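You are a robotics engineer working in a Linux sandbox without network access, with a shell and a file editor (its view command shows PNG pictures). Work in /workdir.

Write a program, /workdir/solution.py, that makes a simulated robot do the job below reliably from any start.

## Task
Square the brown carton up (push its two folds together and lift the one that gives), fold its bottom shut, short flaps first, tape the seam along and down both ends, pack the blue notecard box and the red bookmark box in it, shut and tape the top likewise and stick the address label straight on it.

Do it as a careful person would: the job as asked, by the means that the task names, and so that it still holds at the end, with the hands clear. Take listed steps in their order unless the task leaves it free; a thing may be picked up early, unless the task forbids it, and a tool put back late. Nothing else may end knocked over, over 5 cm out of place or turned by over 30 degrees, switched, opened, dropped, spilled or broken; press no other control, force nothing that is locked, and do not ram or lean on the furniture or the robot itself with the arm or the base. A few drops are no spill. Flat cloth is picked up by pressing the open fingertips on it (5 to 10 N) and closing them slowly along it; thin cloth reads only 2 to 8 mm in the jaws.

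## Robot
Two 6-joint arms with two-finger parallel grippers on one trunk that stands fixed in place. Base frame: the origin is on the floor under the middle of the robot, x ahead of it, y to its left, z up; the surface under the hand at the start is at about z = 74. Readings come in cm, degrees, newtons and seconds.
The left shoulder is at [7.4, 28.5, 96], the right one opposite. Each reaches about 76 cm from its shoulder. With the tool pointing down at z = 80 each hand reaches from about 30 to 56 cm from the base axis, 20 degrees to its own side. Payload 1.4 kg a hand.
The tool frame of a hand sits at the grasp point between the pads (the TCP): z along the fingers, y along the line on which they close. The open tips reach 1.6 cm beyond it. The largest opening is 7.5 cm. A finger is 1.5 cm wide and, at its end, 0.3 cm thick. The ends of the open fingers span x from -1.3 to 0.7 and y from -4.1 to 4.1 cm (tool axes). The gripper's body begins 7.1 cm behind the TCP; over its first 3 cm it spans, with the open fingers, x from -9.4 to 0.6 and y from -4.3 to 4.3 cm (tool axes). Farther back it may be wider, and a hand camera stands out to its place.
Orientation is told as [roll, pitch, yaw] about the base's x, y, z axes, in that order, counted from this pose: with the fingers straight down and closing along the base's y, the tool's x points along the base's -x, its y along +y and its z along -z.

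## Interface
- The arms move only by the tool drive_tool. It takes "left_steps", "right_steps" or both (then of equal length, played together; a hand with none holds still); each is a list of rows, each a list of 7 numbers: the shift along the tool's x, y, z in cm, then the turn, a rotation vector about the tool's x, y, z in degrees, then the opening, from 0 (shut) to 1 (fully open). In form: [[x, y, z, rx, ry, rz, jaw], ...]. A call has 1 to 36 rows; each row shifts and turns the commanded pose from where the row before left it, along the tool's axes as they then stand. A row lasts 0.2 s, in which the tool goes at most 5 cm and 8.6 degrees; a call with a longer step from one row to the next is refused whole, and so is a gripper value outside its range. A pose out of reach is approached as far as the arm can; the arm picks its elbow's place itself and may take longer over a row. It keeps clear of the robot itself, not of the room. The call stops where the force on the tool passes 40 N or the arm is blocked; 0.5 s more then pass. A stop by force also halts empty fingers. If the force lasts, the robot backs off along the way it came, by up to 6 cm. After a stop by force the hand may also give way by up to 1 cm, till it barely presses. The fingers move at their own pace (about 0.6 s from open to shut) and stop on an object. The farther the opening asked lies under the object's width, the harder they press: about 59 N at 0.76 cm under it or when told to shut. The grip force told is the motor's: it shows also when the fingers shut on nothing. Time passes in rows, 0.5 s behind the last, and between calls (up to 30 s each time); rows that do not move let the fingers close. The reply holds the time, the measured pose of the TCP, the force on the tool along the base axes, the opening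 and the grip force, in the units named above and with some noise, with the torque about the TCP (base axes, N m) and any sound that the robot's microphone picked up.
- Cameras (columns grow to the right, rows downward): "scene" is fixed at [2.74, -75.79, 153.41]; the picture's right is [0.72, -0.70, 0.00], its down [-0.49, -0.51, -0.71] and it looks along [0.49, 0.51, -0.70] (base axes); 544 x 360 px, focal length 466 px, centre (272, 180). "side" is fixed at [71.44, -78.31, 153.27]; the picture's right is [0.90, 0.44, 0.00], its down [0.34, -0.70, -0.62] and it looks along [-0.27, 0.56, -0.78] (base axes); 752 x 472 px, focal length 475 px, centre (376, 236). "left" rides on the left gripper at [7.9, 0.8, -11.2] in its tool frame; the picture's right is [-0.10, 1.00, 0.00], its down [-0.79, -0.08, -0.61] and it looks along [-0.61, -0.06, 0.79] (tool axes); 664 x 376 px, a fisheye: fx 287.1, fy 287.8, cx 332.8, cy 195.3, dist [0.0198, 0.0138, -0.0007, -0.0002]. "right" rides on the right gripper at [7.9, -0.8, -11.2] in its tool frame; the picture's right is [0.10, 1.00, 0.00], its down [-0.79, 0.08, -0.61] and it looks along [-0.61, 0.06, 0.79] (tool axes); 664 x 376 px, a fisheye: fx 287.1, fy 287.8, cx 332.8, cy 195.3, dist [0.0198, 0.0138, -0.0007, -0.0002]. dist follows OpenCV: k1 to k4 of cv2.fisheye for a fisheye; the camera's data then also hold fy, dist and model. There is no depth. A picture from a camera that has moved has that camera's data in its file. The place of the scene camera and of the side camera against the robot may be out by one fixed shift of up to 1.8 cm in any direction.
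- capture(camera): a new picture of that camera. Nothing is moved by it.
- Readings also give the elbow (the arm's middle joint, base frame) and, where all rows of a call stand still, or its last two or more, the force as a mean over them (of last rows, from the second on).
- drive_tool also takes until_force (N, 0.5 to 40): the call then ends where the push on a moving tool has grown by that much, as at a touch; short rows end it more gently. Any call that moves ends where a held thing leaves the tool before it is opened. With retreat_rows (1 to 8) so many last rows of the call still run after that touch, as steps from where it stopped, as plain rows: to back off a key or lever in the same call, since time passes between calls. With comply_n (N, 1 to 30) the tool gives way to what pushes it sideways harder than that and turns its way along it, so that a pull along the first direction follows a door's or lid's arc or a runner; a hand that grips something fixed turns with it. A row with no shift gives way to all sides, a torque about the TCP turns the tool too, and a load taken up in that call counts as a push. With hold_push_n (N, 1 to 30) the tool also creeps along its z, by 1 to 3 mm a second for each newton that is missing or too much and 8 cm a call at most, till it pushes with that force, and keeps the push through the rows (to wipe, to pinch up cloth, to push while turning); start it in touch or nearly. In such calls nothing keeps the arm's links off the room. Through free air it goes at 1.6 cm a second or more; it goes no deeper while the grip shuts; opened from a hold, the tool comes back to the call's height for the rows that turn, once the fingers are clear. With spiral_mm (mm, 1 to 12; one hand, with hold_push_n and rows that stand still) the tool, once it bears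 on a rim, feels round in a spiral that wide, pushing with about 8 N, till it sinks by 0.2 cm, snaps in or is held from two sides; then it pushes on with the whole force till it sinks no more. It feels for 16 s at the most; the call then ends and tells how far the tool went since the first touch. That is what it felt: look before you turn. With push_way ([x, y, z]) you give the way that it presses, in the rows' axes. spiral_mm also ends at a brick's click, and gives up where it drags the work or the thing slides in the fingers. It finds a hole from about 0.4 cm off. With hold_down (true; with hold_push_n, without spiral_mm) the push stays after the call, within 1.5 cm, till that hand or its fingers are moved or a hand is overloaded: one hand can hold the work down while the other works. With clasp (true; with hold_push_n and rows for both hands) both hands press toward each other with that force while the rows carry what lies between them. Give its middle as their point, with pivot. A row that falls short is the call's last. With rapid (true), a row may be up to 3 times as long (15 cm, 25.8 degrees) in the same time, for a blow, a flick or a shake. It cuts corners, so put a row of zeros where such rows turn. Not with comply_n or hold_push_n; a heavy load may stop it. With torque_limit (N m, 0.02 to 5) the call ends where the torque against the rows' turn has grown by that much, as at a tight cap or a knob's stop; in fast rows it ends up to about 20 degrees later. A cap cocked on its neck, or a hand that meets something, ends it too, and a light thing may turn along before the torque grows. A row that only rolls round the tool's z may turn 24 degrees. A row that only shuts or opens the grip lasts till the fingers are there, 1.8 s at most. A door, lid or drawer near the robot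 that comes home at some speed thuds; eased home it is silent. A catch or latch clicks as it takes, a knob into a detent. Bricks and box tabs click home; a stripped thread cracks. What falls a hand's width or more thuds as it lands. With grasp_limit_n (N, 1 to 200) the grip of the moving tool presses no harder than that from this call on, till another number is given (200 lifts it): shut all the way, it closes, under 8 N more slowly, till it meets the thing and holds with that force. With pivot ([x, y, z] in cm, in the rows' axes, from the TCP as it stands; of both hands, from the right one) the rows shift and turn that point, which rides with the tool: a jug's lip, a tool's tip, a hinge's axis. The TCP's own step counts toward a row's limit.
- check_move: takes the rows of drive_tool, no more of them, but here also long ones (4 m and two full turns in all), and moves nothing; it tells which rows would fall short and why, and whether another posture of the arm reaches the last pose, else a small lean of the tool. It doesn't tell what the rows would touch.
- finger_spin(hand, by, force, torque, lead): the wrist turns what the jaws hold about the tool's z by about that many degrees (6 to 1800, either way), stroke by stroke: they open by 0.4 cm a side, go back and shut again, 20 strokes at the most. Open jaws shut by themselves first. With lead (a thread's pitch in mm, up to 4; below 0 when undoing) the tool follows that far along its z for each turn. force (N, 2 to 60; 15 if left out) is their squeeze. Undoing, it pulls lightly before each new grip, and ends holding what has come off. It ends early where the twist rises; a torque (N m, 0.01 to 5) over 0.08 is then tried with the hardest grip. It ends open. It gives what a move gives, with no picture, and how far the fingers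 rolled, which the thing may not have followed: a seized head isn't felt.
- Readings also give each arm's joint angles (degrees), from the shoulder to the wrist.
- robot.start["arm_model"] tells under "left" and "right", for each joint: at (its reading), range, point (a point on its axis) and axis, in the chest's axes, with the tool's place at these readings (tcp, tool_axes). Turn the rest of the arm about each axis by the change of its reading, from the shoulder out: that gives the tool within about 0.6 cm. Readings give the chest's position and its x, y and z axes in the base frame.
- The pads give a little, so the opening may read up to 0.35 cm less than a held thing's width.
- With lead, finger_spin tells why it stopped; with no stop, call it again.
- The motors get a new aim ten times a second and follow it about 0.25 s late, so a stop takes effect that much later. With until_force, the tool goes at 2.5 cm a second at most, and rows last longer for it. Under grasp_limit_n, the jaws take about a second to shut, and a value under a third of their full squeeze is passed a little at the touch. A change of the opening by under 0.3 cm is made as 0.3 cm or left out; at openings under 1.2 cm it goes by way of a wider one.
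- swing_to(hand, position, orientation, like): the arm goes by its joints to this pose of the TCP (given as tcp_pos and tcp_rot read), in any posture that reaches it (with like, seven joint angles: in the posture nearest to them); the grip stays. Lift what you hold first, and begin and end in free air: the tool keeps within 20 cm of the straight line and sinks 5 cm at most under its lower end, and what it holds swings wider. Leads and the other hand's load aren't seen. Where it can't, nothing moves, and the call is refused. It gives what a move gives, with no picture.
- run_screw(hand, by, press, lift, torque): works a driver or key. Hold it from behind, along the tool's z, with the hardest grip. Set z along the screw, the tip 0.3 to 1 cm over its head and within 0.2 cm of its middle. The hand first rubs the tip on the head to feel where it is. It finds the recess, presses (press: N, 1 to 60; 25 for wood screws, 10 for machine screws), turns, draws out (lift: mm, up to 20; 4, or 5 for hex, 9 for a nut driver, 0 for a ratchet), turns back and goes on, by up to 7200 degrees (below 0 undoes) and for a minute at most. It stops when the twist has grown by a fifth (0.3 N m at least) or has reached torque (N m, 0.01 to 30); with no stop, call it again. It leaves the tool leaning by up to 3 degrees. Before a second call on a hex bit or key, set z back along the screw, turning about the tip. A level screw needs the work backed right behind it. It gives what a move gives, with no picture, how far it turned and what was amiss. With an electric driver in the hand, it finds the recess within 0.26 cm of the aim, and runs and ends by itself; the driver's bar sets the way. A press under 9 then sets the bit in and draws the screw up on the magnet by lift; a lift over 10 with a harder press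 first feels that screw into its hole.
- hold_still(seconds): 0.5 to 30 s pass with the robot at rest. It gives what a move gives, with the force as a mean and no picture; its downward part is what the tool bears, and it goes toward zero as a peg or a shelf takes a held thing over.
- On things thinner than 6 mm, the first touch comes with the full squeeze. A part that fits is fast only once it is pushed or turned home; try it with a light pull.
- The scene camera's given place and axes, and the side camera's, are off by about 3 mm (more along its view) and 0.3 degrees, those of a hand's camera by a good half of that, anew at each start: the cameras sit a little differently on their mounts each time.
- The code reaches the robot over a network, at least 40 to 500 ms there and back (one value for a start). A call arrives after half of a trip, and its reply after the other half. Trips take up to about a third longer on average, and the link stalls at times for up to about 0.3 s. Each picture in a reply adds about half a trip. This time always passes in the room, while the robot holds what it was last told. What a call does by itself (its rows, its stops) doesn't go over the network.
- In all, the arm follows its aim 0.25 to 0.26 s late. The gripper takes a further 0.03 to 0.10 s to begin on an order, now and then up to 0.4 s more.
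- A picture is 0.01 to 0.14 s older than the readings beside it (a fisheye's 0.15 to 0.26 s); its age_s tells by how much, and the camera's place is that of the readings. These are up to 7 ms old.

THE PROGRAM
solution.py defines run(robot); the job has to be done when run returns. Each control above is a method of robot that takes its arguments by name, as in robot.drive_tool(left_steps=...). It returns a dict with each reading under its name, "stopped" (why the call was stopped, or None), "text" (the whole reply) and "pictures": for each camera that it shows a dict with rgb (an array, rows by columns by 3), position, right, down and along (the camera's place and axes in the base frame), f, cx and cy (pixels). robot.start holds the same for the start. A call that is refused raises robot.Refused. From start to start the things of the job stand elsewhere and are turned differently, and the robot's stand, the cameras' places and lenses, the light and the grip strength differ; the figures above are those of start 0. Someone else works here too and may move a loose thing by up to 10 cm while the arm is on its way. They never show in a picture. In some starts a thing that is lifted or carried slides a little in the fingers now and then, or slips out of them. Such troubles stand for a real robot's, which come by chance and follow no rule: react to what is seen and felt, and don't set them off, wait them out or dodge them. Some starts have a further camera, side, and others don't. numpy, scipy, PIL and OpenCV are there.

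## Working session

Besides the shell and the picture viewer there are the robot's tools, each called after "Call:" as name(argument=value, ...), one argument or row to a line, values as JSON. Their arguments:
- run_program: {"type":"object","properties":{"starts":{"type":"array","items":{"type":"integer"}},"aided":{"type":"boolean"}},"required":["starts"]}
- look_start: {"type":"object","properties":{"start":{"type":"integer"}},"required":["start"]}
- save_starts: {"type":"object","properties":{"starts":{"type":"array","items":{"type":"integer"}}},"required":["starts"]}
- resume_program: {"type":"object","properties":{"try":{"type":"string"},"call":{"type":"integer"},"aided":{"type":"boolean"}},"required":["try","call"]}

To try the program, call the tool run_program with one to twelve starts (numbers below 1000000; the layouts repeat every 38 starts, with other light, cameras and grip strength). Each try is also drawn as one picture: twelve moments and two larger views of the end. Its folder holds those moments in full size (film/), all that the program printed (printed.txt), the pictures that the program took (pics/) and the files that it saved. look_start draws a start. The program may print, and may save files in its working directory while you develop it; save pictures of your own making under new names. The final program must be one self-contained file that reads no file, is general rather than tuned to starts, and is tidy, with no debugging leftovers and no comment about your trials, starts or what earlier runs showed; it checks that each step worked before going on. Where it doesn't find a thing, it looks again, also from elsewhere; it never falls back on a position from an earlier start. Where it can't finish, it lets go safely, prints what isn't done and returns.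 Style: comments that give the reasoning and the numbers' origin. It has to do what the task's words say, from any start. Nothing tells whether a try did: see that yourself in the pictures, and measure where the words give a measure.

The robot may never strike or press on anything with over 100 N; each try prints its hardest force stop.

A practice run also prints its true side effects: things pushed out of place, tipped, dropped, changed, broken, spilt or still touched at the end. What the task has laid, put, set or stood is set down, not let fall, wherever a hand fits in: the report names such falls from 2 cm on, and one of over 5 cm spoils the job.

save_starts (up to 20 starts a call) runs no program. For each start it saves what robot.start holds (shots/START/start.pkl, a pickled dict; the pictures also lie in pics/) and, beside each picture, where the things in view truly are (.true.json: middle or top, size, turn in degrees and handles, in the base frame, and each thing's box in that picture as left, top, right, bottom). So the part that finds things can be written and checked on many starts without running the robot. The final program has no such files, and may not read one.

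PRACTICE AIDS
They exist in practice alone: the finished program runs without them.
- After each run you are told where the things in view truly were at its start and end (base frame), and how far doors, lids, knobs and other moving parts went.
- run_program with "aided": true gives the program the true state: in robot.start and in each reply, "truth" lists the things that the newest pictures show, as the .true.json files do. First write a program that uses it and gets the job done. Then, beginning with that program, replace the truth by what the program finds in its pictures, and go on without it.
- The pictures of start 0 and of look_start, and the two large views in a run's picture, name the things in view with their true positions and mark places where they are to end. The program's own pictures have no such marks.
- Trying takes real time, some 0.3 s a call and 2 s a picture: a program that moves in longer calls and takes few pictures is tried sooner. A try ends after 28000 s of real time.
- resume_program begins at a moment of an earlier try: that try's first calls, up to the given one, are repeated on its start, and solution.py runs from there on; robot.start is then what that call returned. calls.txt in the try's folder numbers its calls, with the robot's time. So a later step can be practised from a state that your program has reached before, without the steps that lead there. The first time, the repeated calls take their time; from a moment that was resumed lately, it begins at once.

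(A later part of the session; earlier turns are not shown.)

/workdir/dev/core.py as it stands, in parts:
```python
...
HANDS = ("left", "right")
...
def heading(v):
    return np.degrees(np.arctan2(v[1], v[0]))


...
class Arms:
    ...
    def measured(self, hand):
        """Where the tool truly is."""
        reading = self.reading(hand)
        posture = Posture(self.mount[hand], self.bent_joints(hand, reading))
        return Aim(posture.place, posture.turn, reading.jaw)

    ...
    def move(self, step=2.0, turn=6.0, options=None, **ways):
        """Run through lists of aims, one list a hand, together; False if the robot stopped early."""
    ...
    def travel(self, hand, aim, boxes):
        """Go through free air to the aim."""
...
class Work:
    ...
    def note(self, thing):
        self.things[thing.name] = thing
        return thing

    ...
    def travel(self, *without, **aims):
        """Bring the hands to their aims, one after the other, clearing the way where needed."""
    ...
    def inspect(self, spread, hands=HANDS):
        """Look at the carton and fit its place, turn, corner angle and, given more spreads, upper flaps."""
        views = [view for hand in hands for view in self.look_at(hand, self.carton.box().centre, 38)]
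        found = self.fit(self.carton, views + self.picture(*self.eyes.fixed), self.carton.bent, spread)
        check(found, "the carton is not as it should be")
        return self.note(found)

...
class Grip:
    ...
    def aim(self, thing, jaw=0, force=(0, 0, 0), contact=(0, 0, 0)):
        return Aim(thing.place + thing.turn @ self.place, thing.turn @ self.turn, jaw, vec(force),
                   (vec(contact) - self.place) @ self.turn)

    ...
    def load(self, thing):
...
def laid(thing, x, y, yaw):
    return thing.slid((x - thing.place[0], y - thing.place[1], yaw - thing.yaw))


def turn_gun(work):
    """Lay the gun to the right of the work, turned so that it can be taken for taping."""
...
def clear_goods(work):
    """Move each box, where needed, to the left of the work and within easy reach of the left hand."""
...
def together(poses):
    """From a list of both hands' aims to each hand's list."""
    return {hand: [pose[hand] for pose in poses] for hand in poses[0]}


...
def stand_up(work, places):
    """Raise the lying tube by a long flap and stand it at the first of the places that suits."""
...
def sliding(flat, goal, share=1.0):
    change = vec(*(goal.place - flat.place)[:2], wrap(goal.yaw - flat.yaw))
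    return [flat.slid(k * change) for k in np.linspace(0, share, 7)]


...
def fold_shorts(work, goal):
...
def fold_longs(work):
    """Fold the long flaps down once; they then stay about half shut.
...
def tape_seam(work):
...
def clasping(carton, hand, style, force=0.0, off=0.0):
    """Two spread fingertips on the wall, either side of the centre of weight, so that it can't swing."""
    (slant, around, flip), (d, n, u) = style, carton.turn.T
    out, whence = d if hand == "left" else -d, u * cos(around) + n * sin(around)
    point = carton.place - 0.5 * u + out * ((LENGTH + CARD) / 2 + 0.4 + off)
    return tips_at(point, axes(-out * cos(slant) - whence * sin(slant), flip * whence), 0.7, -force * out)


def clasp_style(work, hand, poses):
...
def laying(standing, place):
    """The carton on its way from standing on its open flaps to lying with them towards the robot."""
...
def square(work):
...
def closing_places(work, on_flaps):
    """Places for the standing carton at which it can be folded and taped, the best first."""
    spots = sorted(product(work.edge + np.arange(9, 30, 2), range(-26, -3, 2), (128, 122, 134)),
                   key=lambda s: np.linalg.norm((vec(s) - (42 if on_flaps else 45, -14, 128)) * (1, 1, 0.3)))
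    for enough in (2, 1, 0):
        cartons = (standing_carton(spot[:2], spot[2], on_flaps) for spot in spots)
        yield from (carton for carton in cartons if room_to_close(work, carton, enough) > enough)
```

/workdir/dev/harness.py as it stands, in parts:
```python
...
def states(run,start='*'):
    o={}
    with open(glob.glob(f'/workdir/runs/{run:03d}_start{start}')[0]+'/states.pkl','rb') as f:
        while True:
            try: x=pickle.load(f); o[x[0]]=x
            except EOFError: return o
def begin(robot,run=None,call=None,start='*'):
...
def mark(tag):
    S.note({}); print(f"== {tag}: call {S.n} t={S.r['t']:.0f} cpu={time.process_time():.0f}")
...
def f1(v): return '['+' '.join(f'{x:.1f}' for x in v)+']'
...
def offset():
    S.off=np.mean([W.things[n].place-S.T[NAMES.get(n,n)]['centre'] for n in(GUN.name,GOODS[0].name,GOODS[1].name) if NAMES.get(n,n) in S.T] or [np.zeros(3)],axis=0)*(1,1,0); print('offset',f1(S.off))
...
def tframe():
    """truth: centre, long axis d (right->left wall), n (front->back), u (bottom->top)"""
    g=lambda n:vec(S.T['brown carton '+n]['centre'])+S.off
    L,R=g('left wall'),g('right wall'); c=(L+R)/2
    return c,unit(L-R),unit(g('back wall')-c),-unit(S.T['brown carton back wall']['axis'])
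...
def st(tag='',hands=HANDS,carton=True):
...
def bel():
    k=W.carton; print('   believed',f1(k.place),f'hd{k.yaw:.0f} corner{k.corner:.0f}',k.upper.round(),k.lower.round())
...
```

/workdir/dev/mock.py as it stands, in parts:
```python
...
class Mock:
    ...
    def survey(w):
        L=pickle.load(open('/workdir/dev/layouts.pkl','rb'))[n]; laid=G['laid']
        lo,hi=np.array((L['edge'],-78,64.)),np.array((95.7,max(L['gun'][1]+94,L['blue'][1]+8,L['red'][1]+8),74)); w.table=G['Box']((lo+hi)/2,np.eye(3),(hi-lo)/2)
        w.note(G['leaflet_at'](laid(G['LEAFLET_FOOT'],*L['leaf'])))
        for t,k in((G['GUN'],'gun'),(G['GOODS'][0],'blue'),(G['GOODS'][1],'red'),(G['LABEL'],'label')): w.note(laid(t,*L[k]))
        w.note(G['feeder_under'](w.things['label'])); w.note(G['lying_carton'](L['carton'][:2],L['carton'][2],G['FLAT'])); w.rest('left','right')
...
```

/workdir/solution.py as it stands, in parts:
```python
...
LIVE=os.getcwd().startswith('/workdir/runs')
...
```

Call:
resume_program(
  try="070_start18",
  call=287,
  aided=true,
)

```text
start 18: the program ran to its end; ended at 648 s after 37 calls; force stops 0; side effects: order gun on the floor; picture: runs/071_start18/film.png
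truly, at the start (base frame, cm): brown carton middle [45.7, -18.2, 74.2], turned 1.0 degrees; blue notecard box middle [44.0, 5.3, 75.6], turned -154.0 degrees; brown carton inside top [45.8, -22.4, 81.6], turned 1.0 degrees; red bookmark box middle [40.8, 20.9, 75.3], turned 110.0 degrees; address label middle [59.3, 10.5, 81.5], turned -69.0 degrees; brown carton left wall middle [42.4, -18.3, 74.8], turned to 2.0 degrees (shut 90.0, open 0.0); brown carton left top flap middle [42.3, -10.2, 74.8], turned to 0.0 degrees (shut 90.0, open 0.0); brown carton left bottom flap middle [42.6, -26.4, 74.8], turned to 0.0 degrees (shut 90.0, open 0.0); brown carton front top flap middle [45.5, -9.7, 74.2], turned to 0.0 degrees (shut 90.0, open 0.0); brown carton front bottom flap middle [45.9, -26.7, 74.2], turned to 0.0 degrees (shut 90.0, open 0.0); label feeder middle [62.5, 11.8, 77.7], turned -69.0 degrees; brown carton back top flap middle [60.0, -9.4, 75.1], turned to 0.0 degrees (shut 90.0, open 0.0); brown carton back wall middle [60.2, -17.9, 75.1], turned to 178.0 degrees (shut 90.0, open 0.0); brown carton back bottom flap middle [60.3, -26.4, 75.1], turned to 0.0 degrees (shut 90.0, open 0.0); brown carton right top flap middle [63.3, -9.8, 74.4], turned to -0.0 degrees (shut 90.0, open 0.0); red tape gun middle [49.5, -47.6, 76.9], turned 10.0 degrees
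truly, at the end (base frame, cm): brown carton middle [22.8, -15.7, 85.3], turned -68.0 degrees; blue notecard box middle [52.6, 28.5, 75.6], turned -180.0 degrees; brown carton inside top [29.3, -12.9, 90.1], turned -68.0 degrees; red bookmark box middle [40.8, 20.9, 75.3], turned 110.0 degrees; address label middle [59.3, 10.5, 81.5], turned -69.0 degrees; brown carton right wall middle [33.7, -23.1, 86.2], turned to 87.3 degrees (shut 90.0, open 0.0); brown carton back bottom flap middle [33.0, -12.1, 91.0], turned to 90.0 degrees (shut 90.0, open 0.0); brown carton right top flap middle [34.3, -23.1, 78.1], turned to 0.8 degrees (shut 90.0, open 0.0); brown carton back wall middle [36.7, -10.8, 86.4], turned to 92.7 degrees (shut 90.0, open 0.0); brown carton right bottom flap middle [32.2, -19.7, 90.5], turned to 89.7 degrees (shut 90.0, open 0.0); brown carton left bottom flap middle [26.7, -6.8, 90.1], turned to 89.7 degrees (shut 90.0, open 0.0); brown carton back top flap middle [37.4, -10.8, 77.9], turned to -0.3 degrees (shut 90.0, open 0.0); brown carton front bottom flap middle [25.8, -14.3, 90.4], turned to 90.0 degrees (shut 90.0, open 0.0); brown carton left wall middle [25.8, -3.3, 85.6], turned to 87.3 degrees (shut 90.0, open 0.0); brown carton front top flap middle [23.5, -15.7, 76.9], turned to 1.3 degrees (shut 90.0, open 0.0); brown carton left top flap middle [26.4, -3.3, 77.5], turned to -0.0 degrees (shut 90.0, open 0.0)
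truly, parts that move: brown carton left wall turns from 90 (shut) to 0 (open) degrees: 2 at the start, 2 to 87.4 on the way, 87.3 at the end; brown carton left top flap turns from 90 (shut) to 0 (open) degrees: 0 at the start, -0.3 to 0.3 on the way, -0 at the end; brown carton left bottom flap turns from 90 (shut) to 0 (open) degrees: 0 at the start, 0 to 90 on the way, 89.7 at the end; brown carton front top flap turns from 90 (shut) to 0 (open) degrees: 0 at the start, 0 to 2.2 on the way, 1.3 at the end; brown carton front bottom flap turns from 90 (shut) to 0 (open) degrees: 0 at the start, 0 to 90.3 on the way, 90 at the end; brown carton back top flap turns from 90 (shut) to 0 (open) degrees: 0 at the start, -1.9 to 4.2 on the way, -0.3 at the end; brown carton back wall turns from 90 (shut) to 0 (open) degrees: 178 at the start, 92.6 to 178 on the way, 92.7 at the end; brown carton back bottom flap turns from 90 (shut) to 0 (open) degrees: 0 at the start, 0 to 90.3 on the way, 90 at the end
```

```bash
cd /workdir && ./lg | sed 's/ sh87//; s/ T:0,0,1,1//' | cut -c1-200 | tail -32
```

```text
jaw 0.7 10 {'left': (45, 70, -1), 'right': (45, 70, 1)}
#291  c[29.7 -10.3 85.8] hd105 dz02 th86 T:-0,2,1,-1 L e[-3.2 -4.8 12.0] F[31.8 -34.5 -12.2] w5.3 R e[-2.3 1.4 1.1] F[8.5 11.9 -0.2] w5.2
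#292  c[29.7 -10.3 85.8] hd105 dz02 th86 T:-0,2,1,-1 L e[-3.2 -4.6 11.8] F[33.2 -36.3 -12.1] w5.3 R e[-2.2 1.5 0.9] F[7.7 10.5 0.3] w5.2
jaw 0 10 {'left': (45, 70, -1), 'right': (45, 70, 1)}
#296  c[31.4 -9.8 85.9] hd111 dz02 th87 T:-0,2,1,1 L e[-3.1 -4.8 11.9] F[30 -32.5 -11.8] w0 R e[-2.3 1.5 1.0] F[8.9 11.6 0.3] w0.0
#297  c[31.4 -9.8 85.9] hd111 dz02 th87 T:-0,2,1,1 L e[-3.3 -4.6 11.9] F[33.2 -36.3 -12.0] w0 R e[-2.3 1.6 0.9] F[8.3 10.6 0.5] w0.0
jaw 0.7 16 {'left': (45, 70, -1), 'right': (45, 70, 1)}
#301  c[30.8 -12.1 85.9] hd112 dz03 th86 T:-0,2,1,-1 L e[-5.0 -6.7 14.4] F[26.6 -35.4 -9.2] w5.3 R e[-3.7 2.7 1.3] F[10 13.6 1.2] w5.2
#302  c[30.7 -12.0 85.9] hd111 dz03 th86 T:-0,1,1,-1 L e[-5.1 -6.6 14.3] F[27.3 -36.5 -8.9] w5.3 R e[-3.7 2.8 1.2] F[9.3 12.7 1.3] w5.2
jaw 0.7 10 {'left': (35, 70, -1), 'right': (35, 70, 1)}
#306  c[30.7 -12.7 86.0] hd112 dz02 th86 T:-0,1,1,-0 L e[-3.2 -4.2 11.5] F[19.0 -23.6 -9.2] w5.3 R e[-1.8 1.0 0.9] F[10.8 11.2 0.6] w5.2
#307  c[30.6 -12.7 85.9] hd111 dz03 th86 T:-0,1,1,-0 L e[-3.3 -4.0 11.5] F[19.9 -25.0 -9.1] w5.3 R e[-1.8 1.1 0.8] F[11.1 10.9 0.8] w5.2
jaw 0.7 10 {'left': (55, 70, -1), 'right': (55, 70, 1)}
#311  c[30.3 -13.5 85.9] hd112 dz03 th86 T:-0,1,1,-0 L e[-3.0 -5.5 12.0] F[43.0 -39.5 -16.3] w5.3 R e[-2.5 1.9 0.8] F[9.2 12.3 -1.2] w5.2
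#312  c[30.3 -13.5 85.9] hd112 dz03 th86 T:-0,1,1,-0 L e[-3.0 -5.3 12.0] F[44.4 -41.0 -16.0] w5.3 R e[-2.5 2.0 0.8] F[9.2 12.1 -1.2] w5.2
#316  c[30.3 -13.4 85.9] hd112 dz03 th86 T:-0,1,1,-0 L e[-3.8 -5.7 12.8] F[28.7 -33.2 -10.9] w5.3 R e[-2.6 1.9 1.1] F[8.7 12.0 0.4] w5.2
#317 [41.0 -14.0 87.7] c[30.3 -13.4 85.9] hd112 dz03 th86 T:-0,1,1,-0 L e[-3.8 -5.4 12.6] F[30 -34.9 -10.7] w5.3 R e[-2.7 1.9 1.0] F[8.6 11.5 0.6] w5.2
#318 [41.0 -14.0 89.2] c[30 -13.4 85.9] hd112 dz04 th85 T:-0,1,1,-0 L e[-3.2 -5.0 13.6] F[45.9 -61.1 -21.3] w5.3 R e[-2.4 2.0 1.4] F[8.6 11.1 -1.8] w5.2
#319 [41.0 -14.0 89.8] c[29.7 -13.4 85.9] hd112 dz05 th83 T:-0,1,1,-0 L e[-2.5 -4.7 13.9] F[34.5 -53.4 -24.7] w5.3 R e[-2.1 2.1 1.8] F[7.1 9.9 -3.3] w5.2
#320 [41.0 -14.0 89.3] c[29.8 -13.4 85.9] hd112 dz05 th84 T:-0,1,1,-0 L e[-1.9 -4.9 14.3] F[21.3 -39.3 -23.7] w5.3 R e[-1.7 2.1 2.2] F[5.3 9.4 -4.2] w5.2
#321 [41.0 -14.0 88.0] c[30.3 -13.4 85.9] hd112 dz03 th86 T:-0,1,1,-0 L e[-1.4 -5.1 14.0] F[12.2 -28.3 -22.5] w5.3 R e[-1.3 2.0 2.3] F[3.4 8.4 -4.0] w5.2
#322 [41.0 -14.0 85.8] c[30.3 -13.4 85.9] hd112 dz03 th86 T:-0,1,1,-0 L e[-1.1 -5.3 13.3] F[6.0 -19.2 -20.5] w5.3 R e[-0.7 2.0 2.4] F[1.5 7.1 -3.5] w5.2
#323 [41.0 -14.0 82.9] c[30.3 -13.4 85.9] hd112 dz03 th86 T:-0,1,1,-0 L e[-1.1 -5.7 12.7] F[2.7 -12.0 -18.2] w5.3 R e[-0.2 1.9 2.4] F[0.7 7.1 -3.2] w5.2
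#324 [41.0 -14.0 81.4] c[30.3 -13.4 85.9] hd112 dz03 th86 T:-0,1,1,-0 L e[-1.1 -6.0 13.1] F[2.9 -11.4 -18.5] w5.3 R e[-0.3 1.8 2.4] F[1.0 7.4 -3.5] w5.2
```

```bash
cd /workdir && python3 - <<'EOF'
import cv2,glob,numpy as np
fs=sorted(glob.glob('runs/071_start18/film/*')); print([f.split('/')[-1] for f in fs])
ims=[cv2.resize(cv2.imread(f),(320,200)) for f in fs]
cv2.imwrite('v/a.png',np.vstack([np.hstack(ims[i:i+4]) for i in (0,4,8)]))
EOF
python3 - <<'EOF'
import pickle
with open('/workdir/runs/071_start18/states.pkl','rb') as f:
    last=None
    while True:
        try: x=pickle.load(f)
        except EOFError: break
        t=x[2].get('red tape gun'); c=(t['centre'],t['yaw'],t['tilt'])
        if c!=last: print(x[0],c,x[1]['right_tcp_pos']); last=c
EOF
sed -n '255,290p' runs/071_start18/calls.txt | cut -c1-60 | tr '\n' ';'
```

```text
['00_419s.png', '01_442s.png', '02_442s.png', '03_467s.png', '04_493s.png', '05_519s.png', '06_519s.png', '07_550s.png', '08_583s.png', '09_615s.png', '10_615s.png', '11_648s.png']
288 ([43.1, -57.7, 76.9], 29.0, 0) [38.61, -29.68, 88.01]
255 517.5 s drive_tool;256 518.5 s hold_still;257 518.5 s capture;258 518.7 s capture;259 518.8 s capture;260 518.9 s capture;261 520.9 s drive_tool;262 521.8 s drive_tool;263 523.0 s drive_tool;264 524.5 s drive_tool;265 529.3 s drive_tool;266 530.4 s hold_still;267 530.4 s capture;268 535.1 s drive_tool;269 536.1 s hold_still;270 536.2 s capture;271 537.3 s hold_still;272 537.4 s capture;273 537.5 s capture;274 542.5 s drive_tool;275 549.9 s drive_tool;276 552.1 s drive_tool;277 556.6 s drive_tool;278 559.1 s drive_tool;279 565.6 s drive_tool;280 566.7 s hold_still;281 566.7 s capture;282 573.9 s drive_tool;283 574.9 s hold_still;284 575.0 s capture;285 576.1 s hold_still;286 576.1 s capture;287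 576.2 s capture;288 582.6 s drive_tool;289 590.4 s drive_tool;290 591.2 s drive_tool;
```

View /workdir/v/a.png

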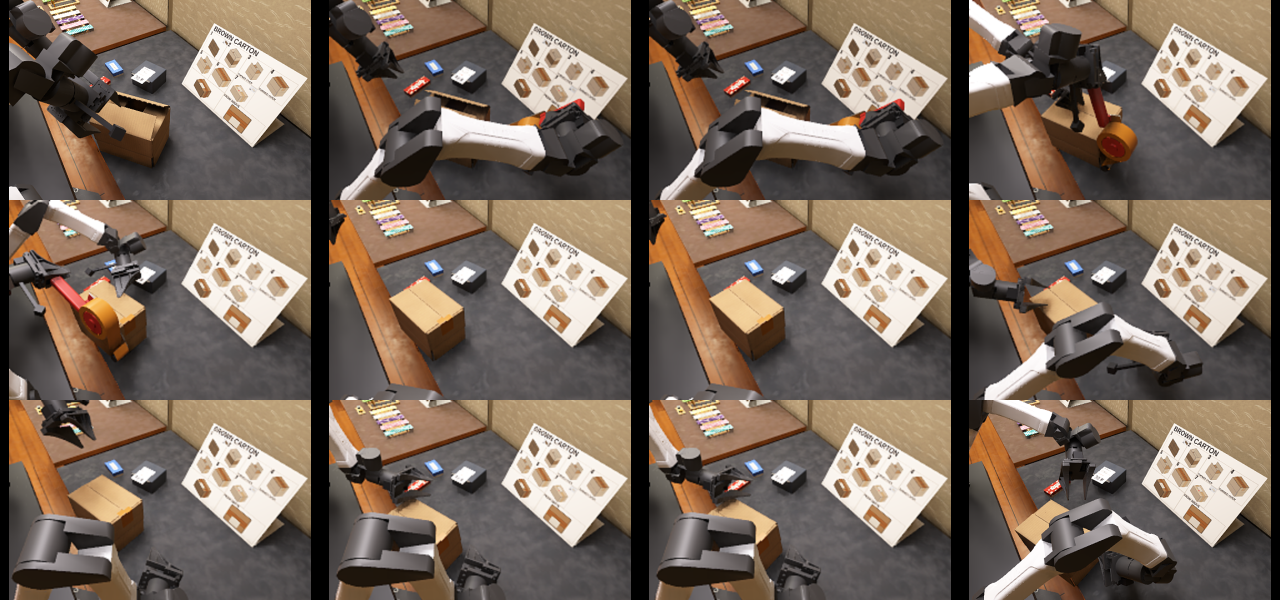

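```bash
cd /workdir && ls runs/071_start18/pics | head -5; python3 - <<'EOF'
import cv2,glob,numpy as np
a=[cv2.imread(f) for f in('runs/071_start18/film/02_442s.png','runs/071_start18/film/03_467s.png','runs/071_start18/film/04_493s.png')]+[cv2.imread(f) for f in sorted(glob.glob('runs/070_start18/film/*'))[2:5]]
a=[x[:,(200 if i%3==0 else 0):][:,:430] for i,x in enumerate(a)]
cv2.imwrite('v/a.png',np.vstack([np.hstack(a[:3]),np.hstack(a[3:])]))
EOF
```

```text
335_side.json
335_side.png
```

View /workdir/v/a.png

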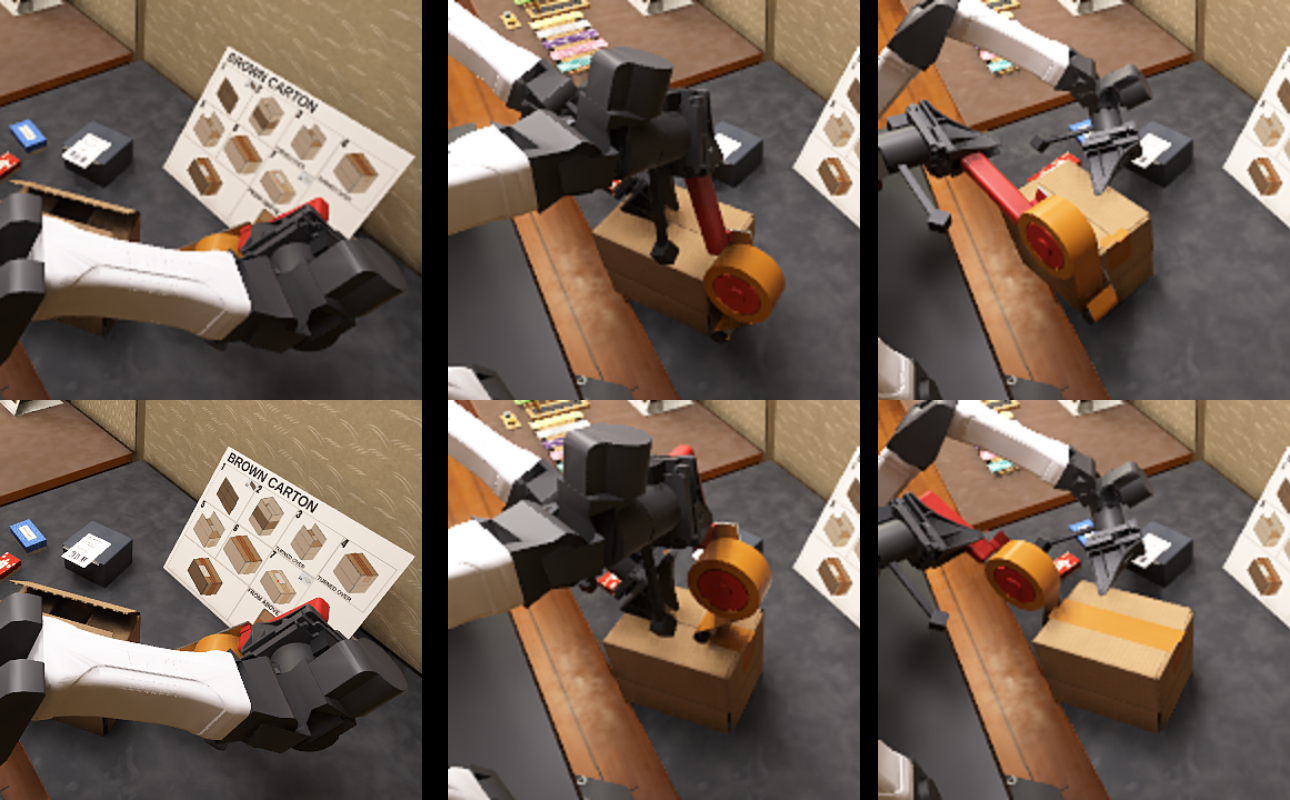

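```bash
cd /workdir
cat > x/e.py <<'EOF'
def run(robot):
    w=begin(robot); survey(w); offset(); mark('survey')
    turn_gun(w); clear_goods(w); mark('cleared')
    square(w); st(hands=()); mark('square')
    stand_up(w,closing_places(w,True)); g=w.carton; w.inspect((1,1,4,12)); bel(); st(hands=()); mark('stands')
    fold_shorts(w,g); w.inspect((1,1,4,3,8,8,3,3)); bel(); st(hands=()); mark('shorts')
    fold_longs(w); w.inspect((1,1,4,2,2,2,6,6)); bel(); st(hands=()); mark('longs')
    tape_seam(w); w.inspect((1,1,4,2)); bel(); st(hands=()); mark('taped')
EOF
python3 dev/build.py x/e.py && python3 dev/mock.py 17 33 5 8 2 6; cat dev/build.py
```

```text
17 ok 133c 1250r 43p 35s stand the carton up=2.2/25s look=1.2/0s look=1.4/0s
33 ok 132c 1266r 43p 25s stand the carton up=2.2/15s look=1.2/0s look=1.3/0s
5 ok 130c 1244r 43p 18s stand the carton up=2.9/9s look=1.2/0s
8 ok 133c 1243r 43p 38s stand the carton up=2.7/28s look=1.2/0s look=1.3/0s
2 ok 117c 1128r 37p 30s stand the carton up=3.4/27s look=1.2/0s look=1.4/0s
6 ok 132c 1243r 43p 21s stand the carton up=3.4/16s look=1.2/0s look=1.3/0s
"""python3 dev/build.py [experiment.py]: solution.py = src/*.py (+ the dev harness and an experiment)"""
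import sys,glob
s=''.join(open(f).read() for f in sorted(glob.glob('/workdir/src/*.py')))
open('/workdir/dev/core.py','w').write(s)
if len(sys.argv)>1: s+='\n'+open('/workdir/dev/harness.py').read()+'\n'+open(sys.argv[1]).read()
open('/workdir/solution.py','w').write(s.rstrip()+'\n')
```

```bash
cd /workdir && python3 - <<'EOF'
p='dev/build.py'; s=open(p).read()
s=s.replace("open(sys.argv[1]).read()","open(sys.argv[1]).read()+'''\n_run=run\ndef run(robot):\n    if not LIVE: return _run(robot)\n    try: _run(robot)\n    except Exception as e:\n        import traceback; print('CRASH',repr(e),'>'.join(f'{f.name}:{f.lineno}' for f in traceback.extract_tb(e.__traceback__)[1:])); mark('crash')\n'''")
open(p,'w').write(s)
EOF
python3 dev/build.py x/e.py && tail -8 solution.py | cut -c1-100
```

```text
    tape_seam(w); w.inspect((1,1,4,2)); bel(); st(hands=()); mark('taped')

_run=run
def run(robot):
    if not LIVE: return _run(robot)
    try: _run(robot)
    except Exception as e:
        import traceback; print('CRASH',repr(e),'>'.join(f'{f.name}:{f.lineno}' for f in traceback.e
```

Call:
run_program(
  starts=[17,33,5,8],
  aided=true,
)

```text
start 17: the program ran to its end; ended at 382 s after 150 calls; force stops 0; side effects: none; picture: runs/072_start17/film.png
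truly, at the start (base frame, cm): brown carton middle [38.0, -10.3, 74.2], turned -67.0 degrees; blue notecard box middle [39.5, 10.7, 75.6], turned 97.0 degrees; brown carton inside top [34.1, -11.9, 81.6], turned -67.0 degrees; red bookmark box middle [45.7, 23.7, 75.3], turned -98.0 degrees; address label middle [54.7, 11.3, 81.5], turned -117.0 degrees; brown carton left bottom flap middle [29.2, -10.5, 74.8], turned to 0.0 degrees (shut 90.0, open 0.0); brown carton front bottom flap middle [30.1, -13.6, 74.2], turned to 0.0 degrees (shut 90.0, open 0.0); brown carton left wall middle [36.7, -7.3, 74.8], turned to 2.0 degrees (shut 90.0, open 0.0); brown carton back bottom flap middle [35.8, -26.9, 75.1], turned to 0.0 degrees (shut 90.0, open 0.0); brown carton left top flap middle [44.1, -4.1, 74.8], turned to 0.0 degrees (shut 90.0, open 0.0); brown carton front top flap middle [45.8, -6.9, 74.2], turned to 0.0 degrees (shut 90.0, open 0.0); brown carton back wall middle [43.6, -23.6, 75.1], turned to 178.0 degrees (shut 90.0, open 0.0); brown carton back top flap middle [51.5, -20.2, 75.1], turned to 0.0 degrees (shut 90.0, open 0.0); brown carton right top flap middle [52.4, -23.4, 74.4], turned to -0.0 degrees (shut 90.0, open 0.0); label feeder middle [57.8, 9.7, 77.7], turned -117.0 degrees; red tape gun middle [44.5, -47.6, 76.9], turned 10.0 degrees
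truly, at the end (base frame, cm): brown carton middle [36.9, -15.0, 74.2], turned -103.0 degrees; blue notecard box middle [35.3, 15.6, 75.6], turned 90.0 degrees; brown carton inside top [32.8, -14.0, 81.6], turned -103.0 degrees; red bookmark box middle [45.7, 23.7, 75.3], turned -98.0 degrees; address label middle [54.7, 11.3, 81.5], turned -117.0 degrees; brown carton back wall middle [33.6, -29.1, 75.1], turned to 178.0 degrees (shut 90.0, open 0.0); brown carton back bottom flap middle [25.3, -27.2, 75.1], turned to 0.0 degrees (shut 90.0, open 0.0); brown carton front bottom flap middle [28.6, -13.0, 74.2], turned to 0.0 degrees (shut 90.0, open 0.0); brown carton left wall middle [37.6, -11.8, 74.8], turned to 2.0 degrees (shut 90.0, open 0.0); brown carton back top flap middle [41.9, -31.0, 75.1], turned to 0.0 degrees (shut 90.0, open 0.0); brown carton left bottom flap middle [29.7, -9.9, 74.8], turned to 0.0 degrees (shut 90.0, open 0.0); brown carton front top flap middle [45.2, -16.9, 74.2], turned to 0.0 degrees (shut 90.0, open 0.0); brown carton left top flap middle [45.5, -13.6, 74.8], turned to 0.0 degrees (shut 90.0, open 0.0); red tape gun middle [38.4, -57.9, 76.9], turned 30.0 degrees; label feeder middle [57.8, 9.7, 77.7], turned -117.0 degrees; carton leaflet middle [78.0, -27.0, 87.3], turned -100.0 degrees
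truly, parts that move: brown carton left bottom flap turns from 90 (shut) to 0 (open) degrees: 0 at the start, 0 to 0 on the way, 0 at the end; brown carton front bottom flap turns from 90 (shut) to 0 (open) degrees: 0 at the start, 0 to 0 on the way, 0 at the end; brown carton left wall turns from 90 (shut) to 0 (open) degrees: 2 at the start, 2 to 2 on the way, 2 at the end; brown carton back bottom flap turns from 90 (shut) to 0 (open) degrees: 0 at the start, 0 to 0 on the way, 0 at the end; brown carton left top flap turns from 90 (shut) to 0 (open) degrees: 0 at the start, 0 to 0 on the way, 0 at the end; brown carton front top flap turns from 90 (shut) to 0 (open) degrees: 0 at the start, 0 to 0 on the way, 0 at the end; brown carton back wall turns from 90 (shut) to 0 (open) degrees: 178 at the start, 178 to 178 on the way, 178 at the end; brown carton back top flap turns from 90 (shut) to 0 (open) degrees: 0 at the start, 0 to 0 on the way, 0 at the end

start 33: the program ran to its end; ended at 170 s after 78 calls; force stops 0; side effects: order bookmarks is still touched; picture: runs/072_start33/film.png
truly, at the start (base frame, cm): brown carton middle [46.6, -14.8, 74.2], turned -90.0 degrees; blue notecard box middle [41.0, 21.1, 75.6], turned 99.0 degrees; brown carton inside top [42.4, -14.8, 81.6], turned -90.0 degrees; red bookmark box middle [41.6, 9.8, 75.3], turned 139.0 degrees; address label middle [56.7, 9.0, 81.5], turned -90.0 degrees; brown carton left bottom flap middle [38.5, -11.5, 74.8], turned to 0.0 degrees (shut 90.0, open 0.0); brown carton front bottom flap middle [38.1, -14.8, 74.2], turned to 0.0 degrees (shut 90.0, open 0.0); brown carton left wall middle [46.6, -11.5, 74.8], turned to 2.0 degrees (shut 90.0, open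 0.0); brown carton back bottom flap middle [38.1, -29.2, 75.1], turned to 0.0 degrees (shut 90.0, open 0.0); brown carton back wall middle [46.6, -29.2, 75.1], turned to 178.0 degrees (shut 90.0, open 0.0); brown carton left top flap middle [54.7, -11.5, 74.8], turned to 0.0 degrees (shut 90.0, open 0.0); brown carton front top flap middle [55.1, -14.8, 74.2], turned to 0.0 degrees (shut 90.0, open 0.0); brown carton right wall middle [46.6, -32.5, 74.4], turned to 2.0 degrees (shut 90.0, open 0.0); brown carton back top flap middle [55.1, -29.2, 75.1], turned to 0.0 degrees (shut 90.0, open 0.0); label feeder middle [60.2, 9.0, 77.7], turned -90.0 degrees
truly, at the end (base frame, cm): brown carton middle [46.6, -14.8, 74.2], turned -90.0 degrees; blue notecard box middle [41.0, 21.1, 75.6], turned 99.0 degrees; brown carton inside top [42.4, -14.8, 81.6], turned -90.0 degrees; red bookmark box middle [45.0, 6.1, 75.4], turned 143.0 degrees; address label middle [56.7, 9.0, 81.5], turned -90.0 degrees; red tape gun middle [43.8, -57.9, 76.9], turned 30.0 degrees; label feeder middle [60.2, 9.0, 77.7], turned -90.0 degrees; brown carton left wall middle [46.6, -11.5, 74.8], turned to 2.0 degrees (shut 90.0, open 0.0); brown carton left bottom flap middle [38.5, -11.5, 74.8], turned to 0.0 degrees (shut 90.0, open 0.0); brown carton left top flap middle [54.7, -11.5, 74.8], turned to 0.0 degrees (shut 90.0, open 0.0); brown carton front bottom flap middle [38.1, -14.8, 74.2], turned to 0.0 degrees (shut 90.0, open 0.0); brown carton front top flap middle [55.1, -14.8, 74.2], turned to 0.0 degrees (shut 90.0, open 0.0); brown carton right bottom flap middle [38.5, -32.5, 74.4], turned to -0.0 degrees (shut 90.0, open 0.0); brown carton right wall middle [46.6, -32.5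, 74.4], turned to 2.0 degrees (shut 90.0, open 0.0); brown carton back bottom flap middle [38.1, -29.2, 75.1], turned to 0.0 degrees (shut 90.0, open 0.0); brown carton back wall middle [46.6, -29.2, 75.1], turned to 178.0 degrees (shut 90.0, open 0.0)
truly, parts that move: brown carton left bottom flap turns from 90 (shut) to 0 (open) degrees: 0 at the start, 0 to 0 on the way, 0 at the end; brown carton front bottom flap turns from 90 (shut) to 0 (open) degrees: 0 at the start, 0 to 0 on the way, 0 at the end; brown carton left wall turns from 90 (shut) to 0 (open) degrees: 2 at the start, 2 to 2 on the way, 2 at the end; brown carton back bottom flap turns from 90 (shut) to 0 (open) degrees: 0 at the start, 0 to 0 on the way, 0 at the end; brown carton back wall turns from 90 (shut) to 0 (open) degrees: 178 at the start, 178 to 178 on the way, 178 at the end; brown carton left top flap turns from 90 (shut) to 0 (open) degrees: 0 at the start, 0 to 0 on the way, 0 at the end; brown carton front top flap turns from 90 (shut) to 0 (open) degrees: 0 at the start, 0 to 0 on the way, 0 at the end; brown carton right wall turns from 90 (shut) to 0 (open) degrees: 2 at the start, 2 to 2 on the way, 2 at the end

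start 5: the program ran to its end; ended at 557 s after 252 calls; force stops 0; side effects: none; picture: runs/072_start5/film.png
truly, at the start (base frame, cm): brown carton middle [44.4, -9.5, 74.2], turned -79.0 degrees; blue notecard box middle [39.5, 9.6, 75.6], turned -91.0 degrees; brown carton inside top [40.3, -10.3, 81.6], turned -79.0 degrees; red bookmark box middle [42.5, 21.4, 75.3], turned -135.0 degrees; address label middle [55.1, 14.3, 81.5], turned -114.0 degrees; brown carton left bottom flap middle [35.8, -7.9, 74.8], turned to 0.0 degrees (shut 90.0, open 0.0); brown carton front bottom flap middle [36.1, -11.2, 74.2], turned to 0.0 degrees (shut 90.0, open 0.0); brown carton left wall middle [43.8, -6.3, 74.8], turned to 2.0 degrees (shut 90.0, open 0.0); brown carton back bottom flap middle [38.9, -25.4, 75.1], turned to 0.0 degrees (shut 90.0, open 0.0); brown carton right bottom flap middle [39.9, -28.5, 74.4], turned to -0.0 degrees (shut 90.0, open 0.0); brown carton back wall middle [47.2, -23.7, 75.1], turned to 178.0 degrees (shut 90.0, open 0.0); brown carton left top flap middle [51.7, -4.8, 74.8], turned to 0.0 degrees (shut 90.0, open 0.0); brown carton front top flap middle [52.8, -7.9, 74.2], turned to 0.0 degrees (shut 90.0, open 0.0); brown carton right wall middle [47.8, -27.0, 74.4], turned to 2.0 degrees (shut 90.0, open 0.0); brown carton back top flap middle [55.5, -22.1, 75.1], turned to 0.0 degrees (shut 90.0, open 0.0); teal stream sample card middle [50.1, 73.2, 75.7], turned -89.0 degrees
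truly, at the end (base frame, cm): brown carton middle [34.6, -17.3, 86.1], turned -54.0 degrees; blue notecard box middle [49.6, 28.0, 75.6], turned -135.0 degrees; brown carton inside top [40.6, -13.0, 90.4], turned -54.0 degrees; red bookmark box middle [42.5, 21.4, 75.3], turned -135.0 degrees; address label middle [55.1, 14.3, 81.5], turned -114.0 degrees; brown carton left bottom flap middle [36.5, -7.7, 90.6], turned to 90.0 degrees (shut 90.0, open 0.0); brown carton front bottom flap middle [37.6, -15.2, 90.9], turned to 90.3 degrees (shut 90.0, open 0.0); brown carton left wall middle [34.5, -4.6, 86.1], turned to 87.4 degrees (shut 90.0, open 0.0); brown carton back bottom flap middle [44.0, -11.3, 90.9], turned to 90.3 degrees (shut 90.0, open 0.0); brown carton right bottom flap middle [45.0, -18.8, 90.6], turned to 90.0 degrees (shut 90.0, open 0.0); brown carton back wall middle [47.0, -9.1, 86.1], turned to 92.6 degrees (shut 90.0, open 0.0); brown carton right wall middle [47.0, -21.9, 86.1], turned to 87.4 degrees (shut 90.0, open 0.0); brown carton left top flap middle [34.6, -4.7, 78.0], turned to 2.0 degrees (shut 90.0, open 0.0); brown carton front top flap middle [34.6, -17.3, 77.6], turned to 1.3 degrees (shut 90.0, open 0.0); brown carton back top flap middle [46.9, -9.2, 77.6], turned to 0.8 degrees (shut 90.0, open 0.0); brown carton right top flap middle [47.0, -21.9, 78.0], turned to 0.0 degrees (shut 90.0, open 0.0)
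truly, parts that move: brown carton left bottom flap turns from 90 (shut) to 0 (open) degrees: 0 at the start, -6.9 to 146.8 on the way, 90 at the end; brown carton front bottom flap turns from 90 (shut) to 0 (open) degrees: 0 at the start, 0 to 90.3 on the way, 90.3 at the end; brown carton left wall turns from 90 (shut) to 0 (open) degrees: 2 at the start, 2 to 102.7 on the way, 87.4 at the end; brown carton back bottom flap turns from 90 (shut) to 0 (open) degrees: 0 at the start, -27.7 to 90.3 on the way, 90.3 at the end; brown carton right bottom flap turns from 90 (shut) to 0 (open) degrees: -0 at the start, -0 to 145.2 on the way, 90 at the end; brown carton back wall turns from 90 (shut) to 0 (open) degrees: 178 at the start, 77.3 to 178 on the way, 92.6 at the end; brown carton left top flap turns from 90 (shut) to 0 (open) degrees: 0 at the start, 0 to 15.2 on the way, 2 at the end; brown carton front top flap turns from 90 (shut) to 0 (open) degrees: 0 at the start, 0 to 2.3 on the way, 1.3 at the end

start 8: the program ran to its end; ended at 546 s after 262 calls; force stops 0; side effects: none; picture: runs/072_start8/film.png
truly, at the start (base frame, cm): brown carton middle [41.9, -12.1, 74.2], turned -96.0 degrees; blue notecard box middle [35.6, 11.3, 75.6], turned -56.0 degrees; brown carton inside top [37.7, -11.6, 81.6], turned -96.0 degrees; red bookmark box middle [38.7, 27.1, 75.3], turned -160.0 degrees; address label middle [57.9, 4.0, 81.5], turned -74.0 degrees; brown carton front bottom flap middle [33.5, -11.1, 74.2], turned to 0.0 degrees (shut 90.0, open 0.0); brown carton left bottom flap middle [34.2, -7.9, 74.8], turned to 0.0 degrees (shut 90.0, open 0.0); brown carton back bottom flap middle [31.8, -25.5, 75.1], turned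 to 0.0 degrees (shut 90.0, open 0.0); brown carton left wall middle [42.3, -8.8, 74.8], turned to 2.0 degrees (shut 90.0, open 0.0); brown carton back wall middle [40.3, -26.5, 75.1], turned to 178.0 degrees (shut 90.0, open 0.0); brown carton right bottom flap middle [31.9, -28.8, 74.4], turned to -0.0 degrees (shut 90.0, open 0.0); brown carton right wall middle [39.9, -29.7, 74.4], turned to 2.0 degrees (shut 90.0, open 0.0); brown carton left top flap middle [50.4, -9.7, 74.8], turned to 0.0 degrees (shut 90.0, open 0.0); brown carton front top flap middle [50.4, -13.0, 74.2], turned to 0.0 degrees (shut 90.0, open 0.0); brown carton back top flap middle [48.8, -27.4, 75.1], turned to 0.0 degrees (shut 90.0, open 0.0); brown carton right top flap middle [48.0, -30.6, 74.4], turned to -0.0 degrees (shut 90.0, open 0.0)
truly, at the end (base frame, cm): brown carton middle [33.9, -17.7, 86.1], turned -53.0 degrees; blue notecard box middle [32.8, 15.7, 75.6], turned 0.0 degrees; brown carton inside top [39.8, -13.3, 90.4], turned -53.0 degrees; red bookmark box middle [38.7, 27.1, 75.3], turned -160.0 degrees; address label middle [57.9, 4.0, 81.5], turned -74.0 degrees; brown carton left bottom flap middle [35.7, -7.9, 90.6], turned to 90.0 degrees (shut 90.0, open 0.0); brown carton front bottom flap middle [36.8, -15.5, 90.9], turned to 90.3 degrees (shut 90.0, open 0.0); brown carton back bottom flap middle [43.0, -11.3, 90.9], turned to 90.3 degrees (shut 90.0, open 0.0); brown carton left wall middle [33.6, -4.8, 86.1], turned to 88.6 degrees (shut 90.0, open 0.0); brown carton right bottom flap middle [44.2, -19.0, 90.6], turned to 90.0 degrees (shut 90.0, open 0.0); brown carton back wall middle [46.0, -9.1, 86.1], turned to 91.4 degrees (shut 90.0, open 0.0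); brown carton right wall middle [46.3, -22.0, 86.1], turned to 88.6 degrees (shut 90.0, open 0.0); brown carton left top flap middle [33.6, -4.9, 78.0], turned to 0.6 degrees (shut 90.0, open 0.0); brown carton front top flap middle [33.9, -17.7, 77.6], turned to 1.0 degrees (shut 90.0, open 0.0); brown carton back top flap middle [46.0, -9.2, 77.6], turned to 0.5 degrees (shut 90.0, open 0.0); brown carton right top flap middle [46.3, -22.0, 78.0], turned to 0.0 degrees (shut 90.0, open 0.0)
truly, parts that move: brown carton front bottom flap turns from 90 (shut) to 0 (open) degrees: 0 at the start, 0 to 90.3 on the way, 90.3 at the end; brown carton left bottom flap turns from 90 (shut) to 0 (open) degrees: 0 at the start, -6.5 to 144.4 on the way, 90 at the end; brown carton back bottom flap turns from 90 (shut) to 0 (open) degrees: 0 at the start, -27.1 to 90.3 on the way, 90.3 at the end; brown carton left wall turns from 90 (shut) to 0 (open) degrees: 2 at the start, 2 to 102.8 on the way, 88.6 at the end; brown carton back wall turns from 90 (shut) to 0 (open) degrees: 178 at the start, 77.2 to 178 on the way, 91.4 at the end; brown carton right bottom flap turns from 90 (shut) to 0 (open) degrees: -0 at the start, -0 to 135.8 on the way, 90 at the end; brown carton right wall turns from 90 (shut) to 0 (open) degrees: 2 at the start, 2 to 102.8 on the way, 88.6 at the end; brown carton left top flap turns from 90 (shut) to 0 (open) degrees: 0 at the start, 0 to 0.7 on the way, 0.6 at the end
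```

```bash
cd /workdir; cat > lg <<'EOF'
#!/bin/bash
# lg [run...]: logs, with the sounds on one line
[ -z "$1" ] && set -- $(ls /workdir/runs | tail -1 | cut -d_ -f1)
for r in "$@"; do for d in /workdir/runs/$(printf %03d $((10#$r)))_*; do echo "--- $(basename $d)"
sed -E 's/dz-?0.00 //; s/ th90//; s/np.float64//g; s/ B:90,90,90,90//; s/-0\.0/0/g; s/0\.0([] ])/0\1/g; s/ gun true-believed/ g/; s/([0-9])\.([] ])/\1\2/g; s/ cpu=[0-9]+//' $d/log.txt | cut -c1-220 | awk '/HEARD/{sub(/^ */,"");sub(/ HEARD/,"");h=h" "$0;next} {if(h)print "  "h;h="";print} END{if(h)print "  "h}'; done; done
EOF
./lg $(ls runs | tail -4 | cut -d_ -f1 | uniq)
```

```text
--- 072_start17
offset [-0.4 -0.1 0]
== survey: call 56 t=143
== cleared: call 84 t=207
CRASH Failed('the flat carton does not come to where it can be squared up') run:2094>square:1928>bring_flat:1527
== crash: call 150 t=382
--- 072_start33
offset [0.4 0 0]
== survey: call 56 t=122
CRASH Failed('the left hand has missed the red bookmark box') run:2093>clear_goods:1323>shift:1284>pick:1230>check:972
== crash: call 78 t=170
--- 072_start5
offset [0 -0.1 0]
== survey: call 56 t=125
== cleared: call 84 t=181
#119  c[38.9 -13.0 81.5] hd82 th0 sh78 B:0,-0,0,0 T:2,-0,0,0
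== square: call 119 t=263
   believed [41.6 -13.9 86.2] hd129 corner107 [0 0 0 0] [0 0 0 0]
#136  c[41.4 -13.9 86.1] hd129 sh71 B:0,-0,0,-9 T:2,0,2,-0
== stands: call 136 t=315
   believed [41.6 -14.3 86.2] hd126 corner93 [79 79  0 -9] [0 0 0 0]
#157  c[41.6 -14.4 86.1] hd125 sh87 B:86,78,1,-9 T:2,0,1,1
== shorts: call 157 t=359
   believed [41.2 -14.1 86.2] hd126 corner93 [87 86 46 48] [0 0 0 0]
#187  c[41.3 -14.1 86.1] hd125 sh87 B:89,89,48,47 T:2,0,1,1
== longs: call 187 t=426
   #207 rip #209 rip #213 rip #214 rip, rip #218 rip, rip #219 rip, rip #220 rip #224 rip #225 rip #226 rip #227 snap
   believed [40.8 -13.3 86.2] hd126 corner93 [90 90 90 90] [0 0 0 0]
#252  c[40.8 -13.3 86.1] hd126 sh87 T:2,0,1,1
== taped: call 252 t=556
--- 072_start8
offset [0.1 0.1 0]
== survey: call 56 t=117
== cleared: call 84 t=169
#128  c[39.7 -10.7 81.5] hd87 th0 sh78 B:0,-0,0,0 T:1,-0,0,-1
== square: call 128 t=264
   believed [42.7 -14.4 86.2] hd128 corner110 [0 0 0 0] [0 0 0 0]
#145  c[42.7 -14.7 86.1] hd127 sh70 B:-0,-0,0,-8 T:1,0,1,-1
== stands: call 145 t=323
   believed [42.9 -14.9 86.2] hd129 corner93 [ 95  80  -1 -10] [0 0 0 0]
#167  c[42.9 -14.9 86.1] hd127 sh88 B:81,73,1,-8 T:1,0,1,0
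== shorts: call 167 t=369
   believed [40.9 -14.4 86.2] hd126 corner93 [87 85 45 45] [0 0 0 0]
#197  c[40.8 -14.5 86.1] hd125 sh88 B:88,88,48,45 T:1,0,1,-0
== longs: call 197 t=427
   #217 rip #219 rip #223 rip #224 rip, rip #228 rip, rip #229 rip, rip #230 rip #234 rip #235 rip #236 rip #237 snap
   believed [40 -13.3 86.2] hd126 corner93 [90 90 90 90] [0 0 0 0]
#262  c[40.1 -13.3 86.1] hd126 sh89 T:1,0,1,0
== taped: call 262 t=545
```

```bash
cd /workdir
cat > x/e.py <<'EOF'
def s2(tag=''):
    c,d,n,u=tframe(); print(f'#{S.n}',tag,f'c{f1(c)} hd{heading(d):.0f} dz{d[2]:.2f} th{np.degrees(np.arctan2(-u[2],u@np.cross(d,Z))):.0f}',*[f"{h[0]}{f1(ARMS.measured(h).tip-ARMS.aim[h].tip)}" for h in HANDS])
def run(robot):
    w=begin(robot,72,252,5); c=w.carton; A=w.arms
    way=sliding(c,laid(c,41,-14,90))
    styles={h:clasp_style(w,h,way)[0] for h in HANDS}; print('>',styles)
    def both(carton,F=0,off=0,jaw=.7,sty=None): return {h:replace(clasping(carton,h,(sty or styles)[h],F,off),jaw=jaw) for h in HANDS}
    w.travel(**both(c,0,2.5))
    A.move(step=1,**together([both(c,f) for f in(0,10)])); s2()
    for p in way[2::2]: A.move(step=1,turn=3,**both(p,10)); s2(f1(p.place))
    A.move(step=1,**both(p,0,2.5)); w.note(p)
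    c=w.inspect((2,2,4,2)); mark('seen')
    way=laying(c,c.place)
    styles={h:clasp_style(w,h,way)[0] for h in HANDS}; print('>',styles)
    w.travel(**both(c,0,2.5))
    up=replace(c,place=c.place+2*Z)
    for jaw,F,sty in((.7,10,styles),(0,10,styles),(.7,16,styles),(.7,10,{'left':(35,70,-1),'right':(35,70,1)}),(.7,10,{'left':(55,70,-1),'right':(55,70,1)})):
        print('jaw',jaw,F,sty)
        A.move(**both(c,0,1.5,jaw,sty))
        A.move(step=1,**together([both(c,f,0,jaw,sty) for f in(0,F)])); s2()
        A.move(step=.5,**both(up,F,0,jaw,sty)); s2()
        A.move(step=.5,**both(c,F,0,jaw,sty))
        A.move(step=1,**both(c,0,1.5,jaw,sty))
    A.move(**both(c,0,1.5))
    A.move(step=1,**together([both(c,f) for f in(0,12)])); s2()
    for p in way[1:]:
        A.move(step=1,turn=3,**both(p,12)); s2(f1(p.place))
EOF
python3 dev/build.py x/e.py && python3 dev/mock.py 5
```

```text
5 ok 46c 395r 4p 2s > {'left': (45, 55, -1), 'right': (55, 70, 1)} > {'left': (45, 70, -1), 'right': (45, 70, 1)}
```

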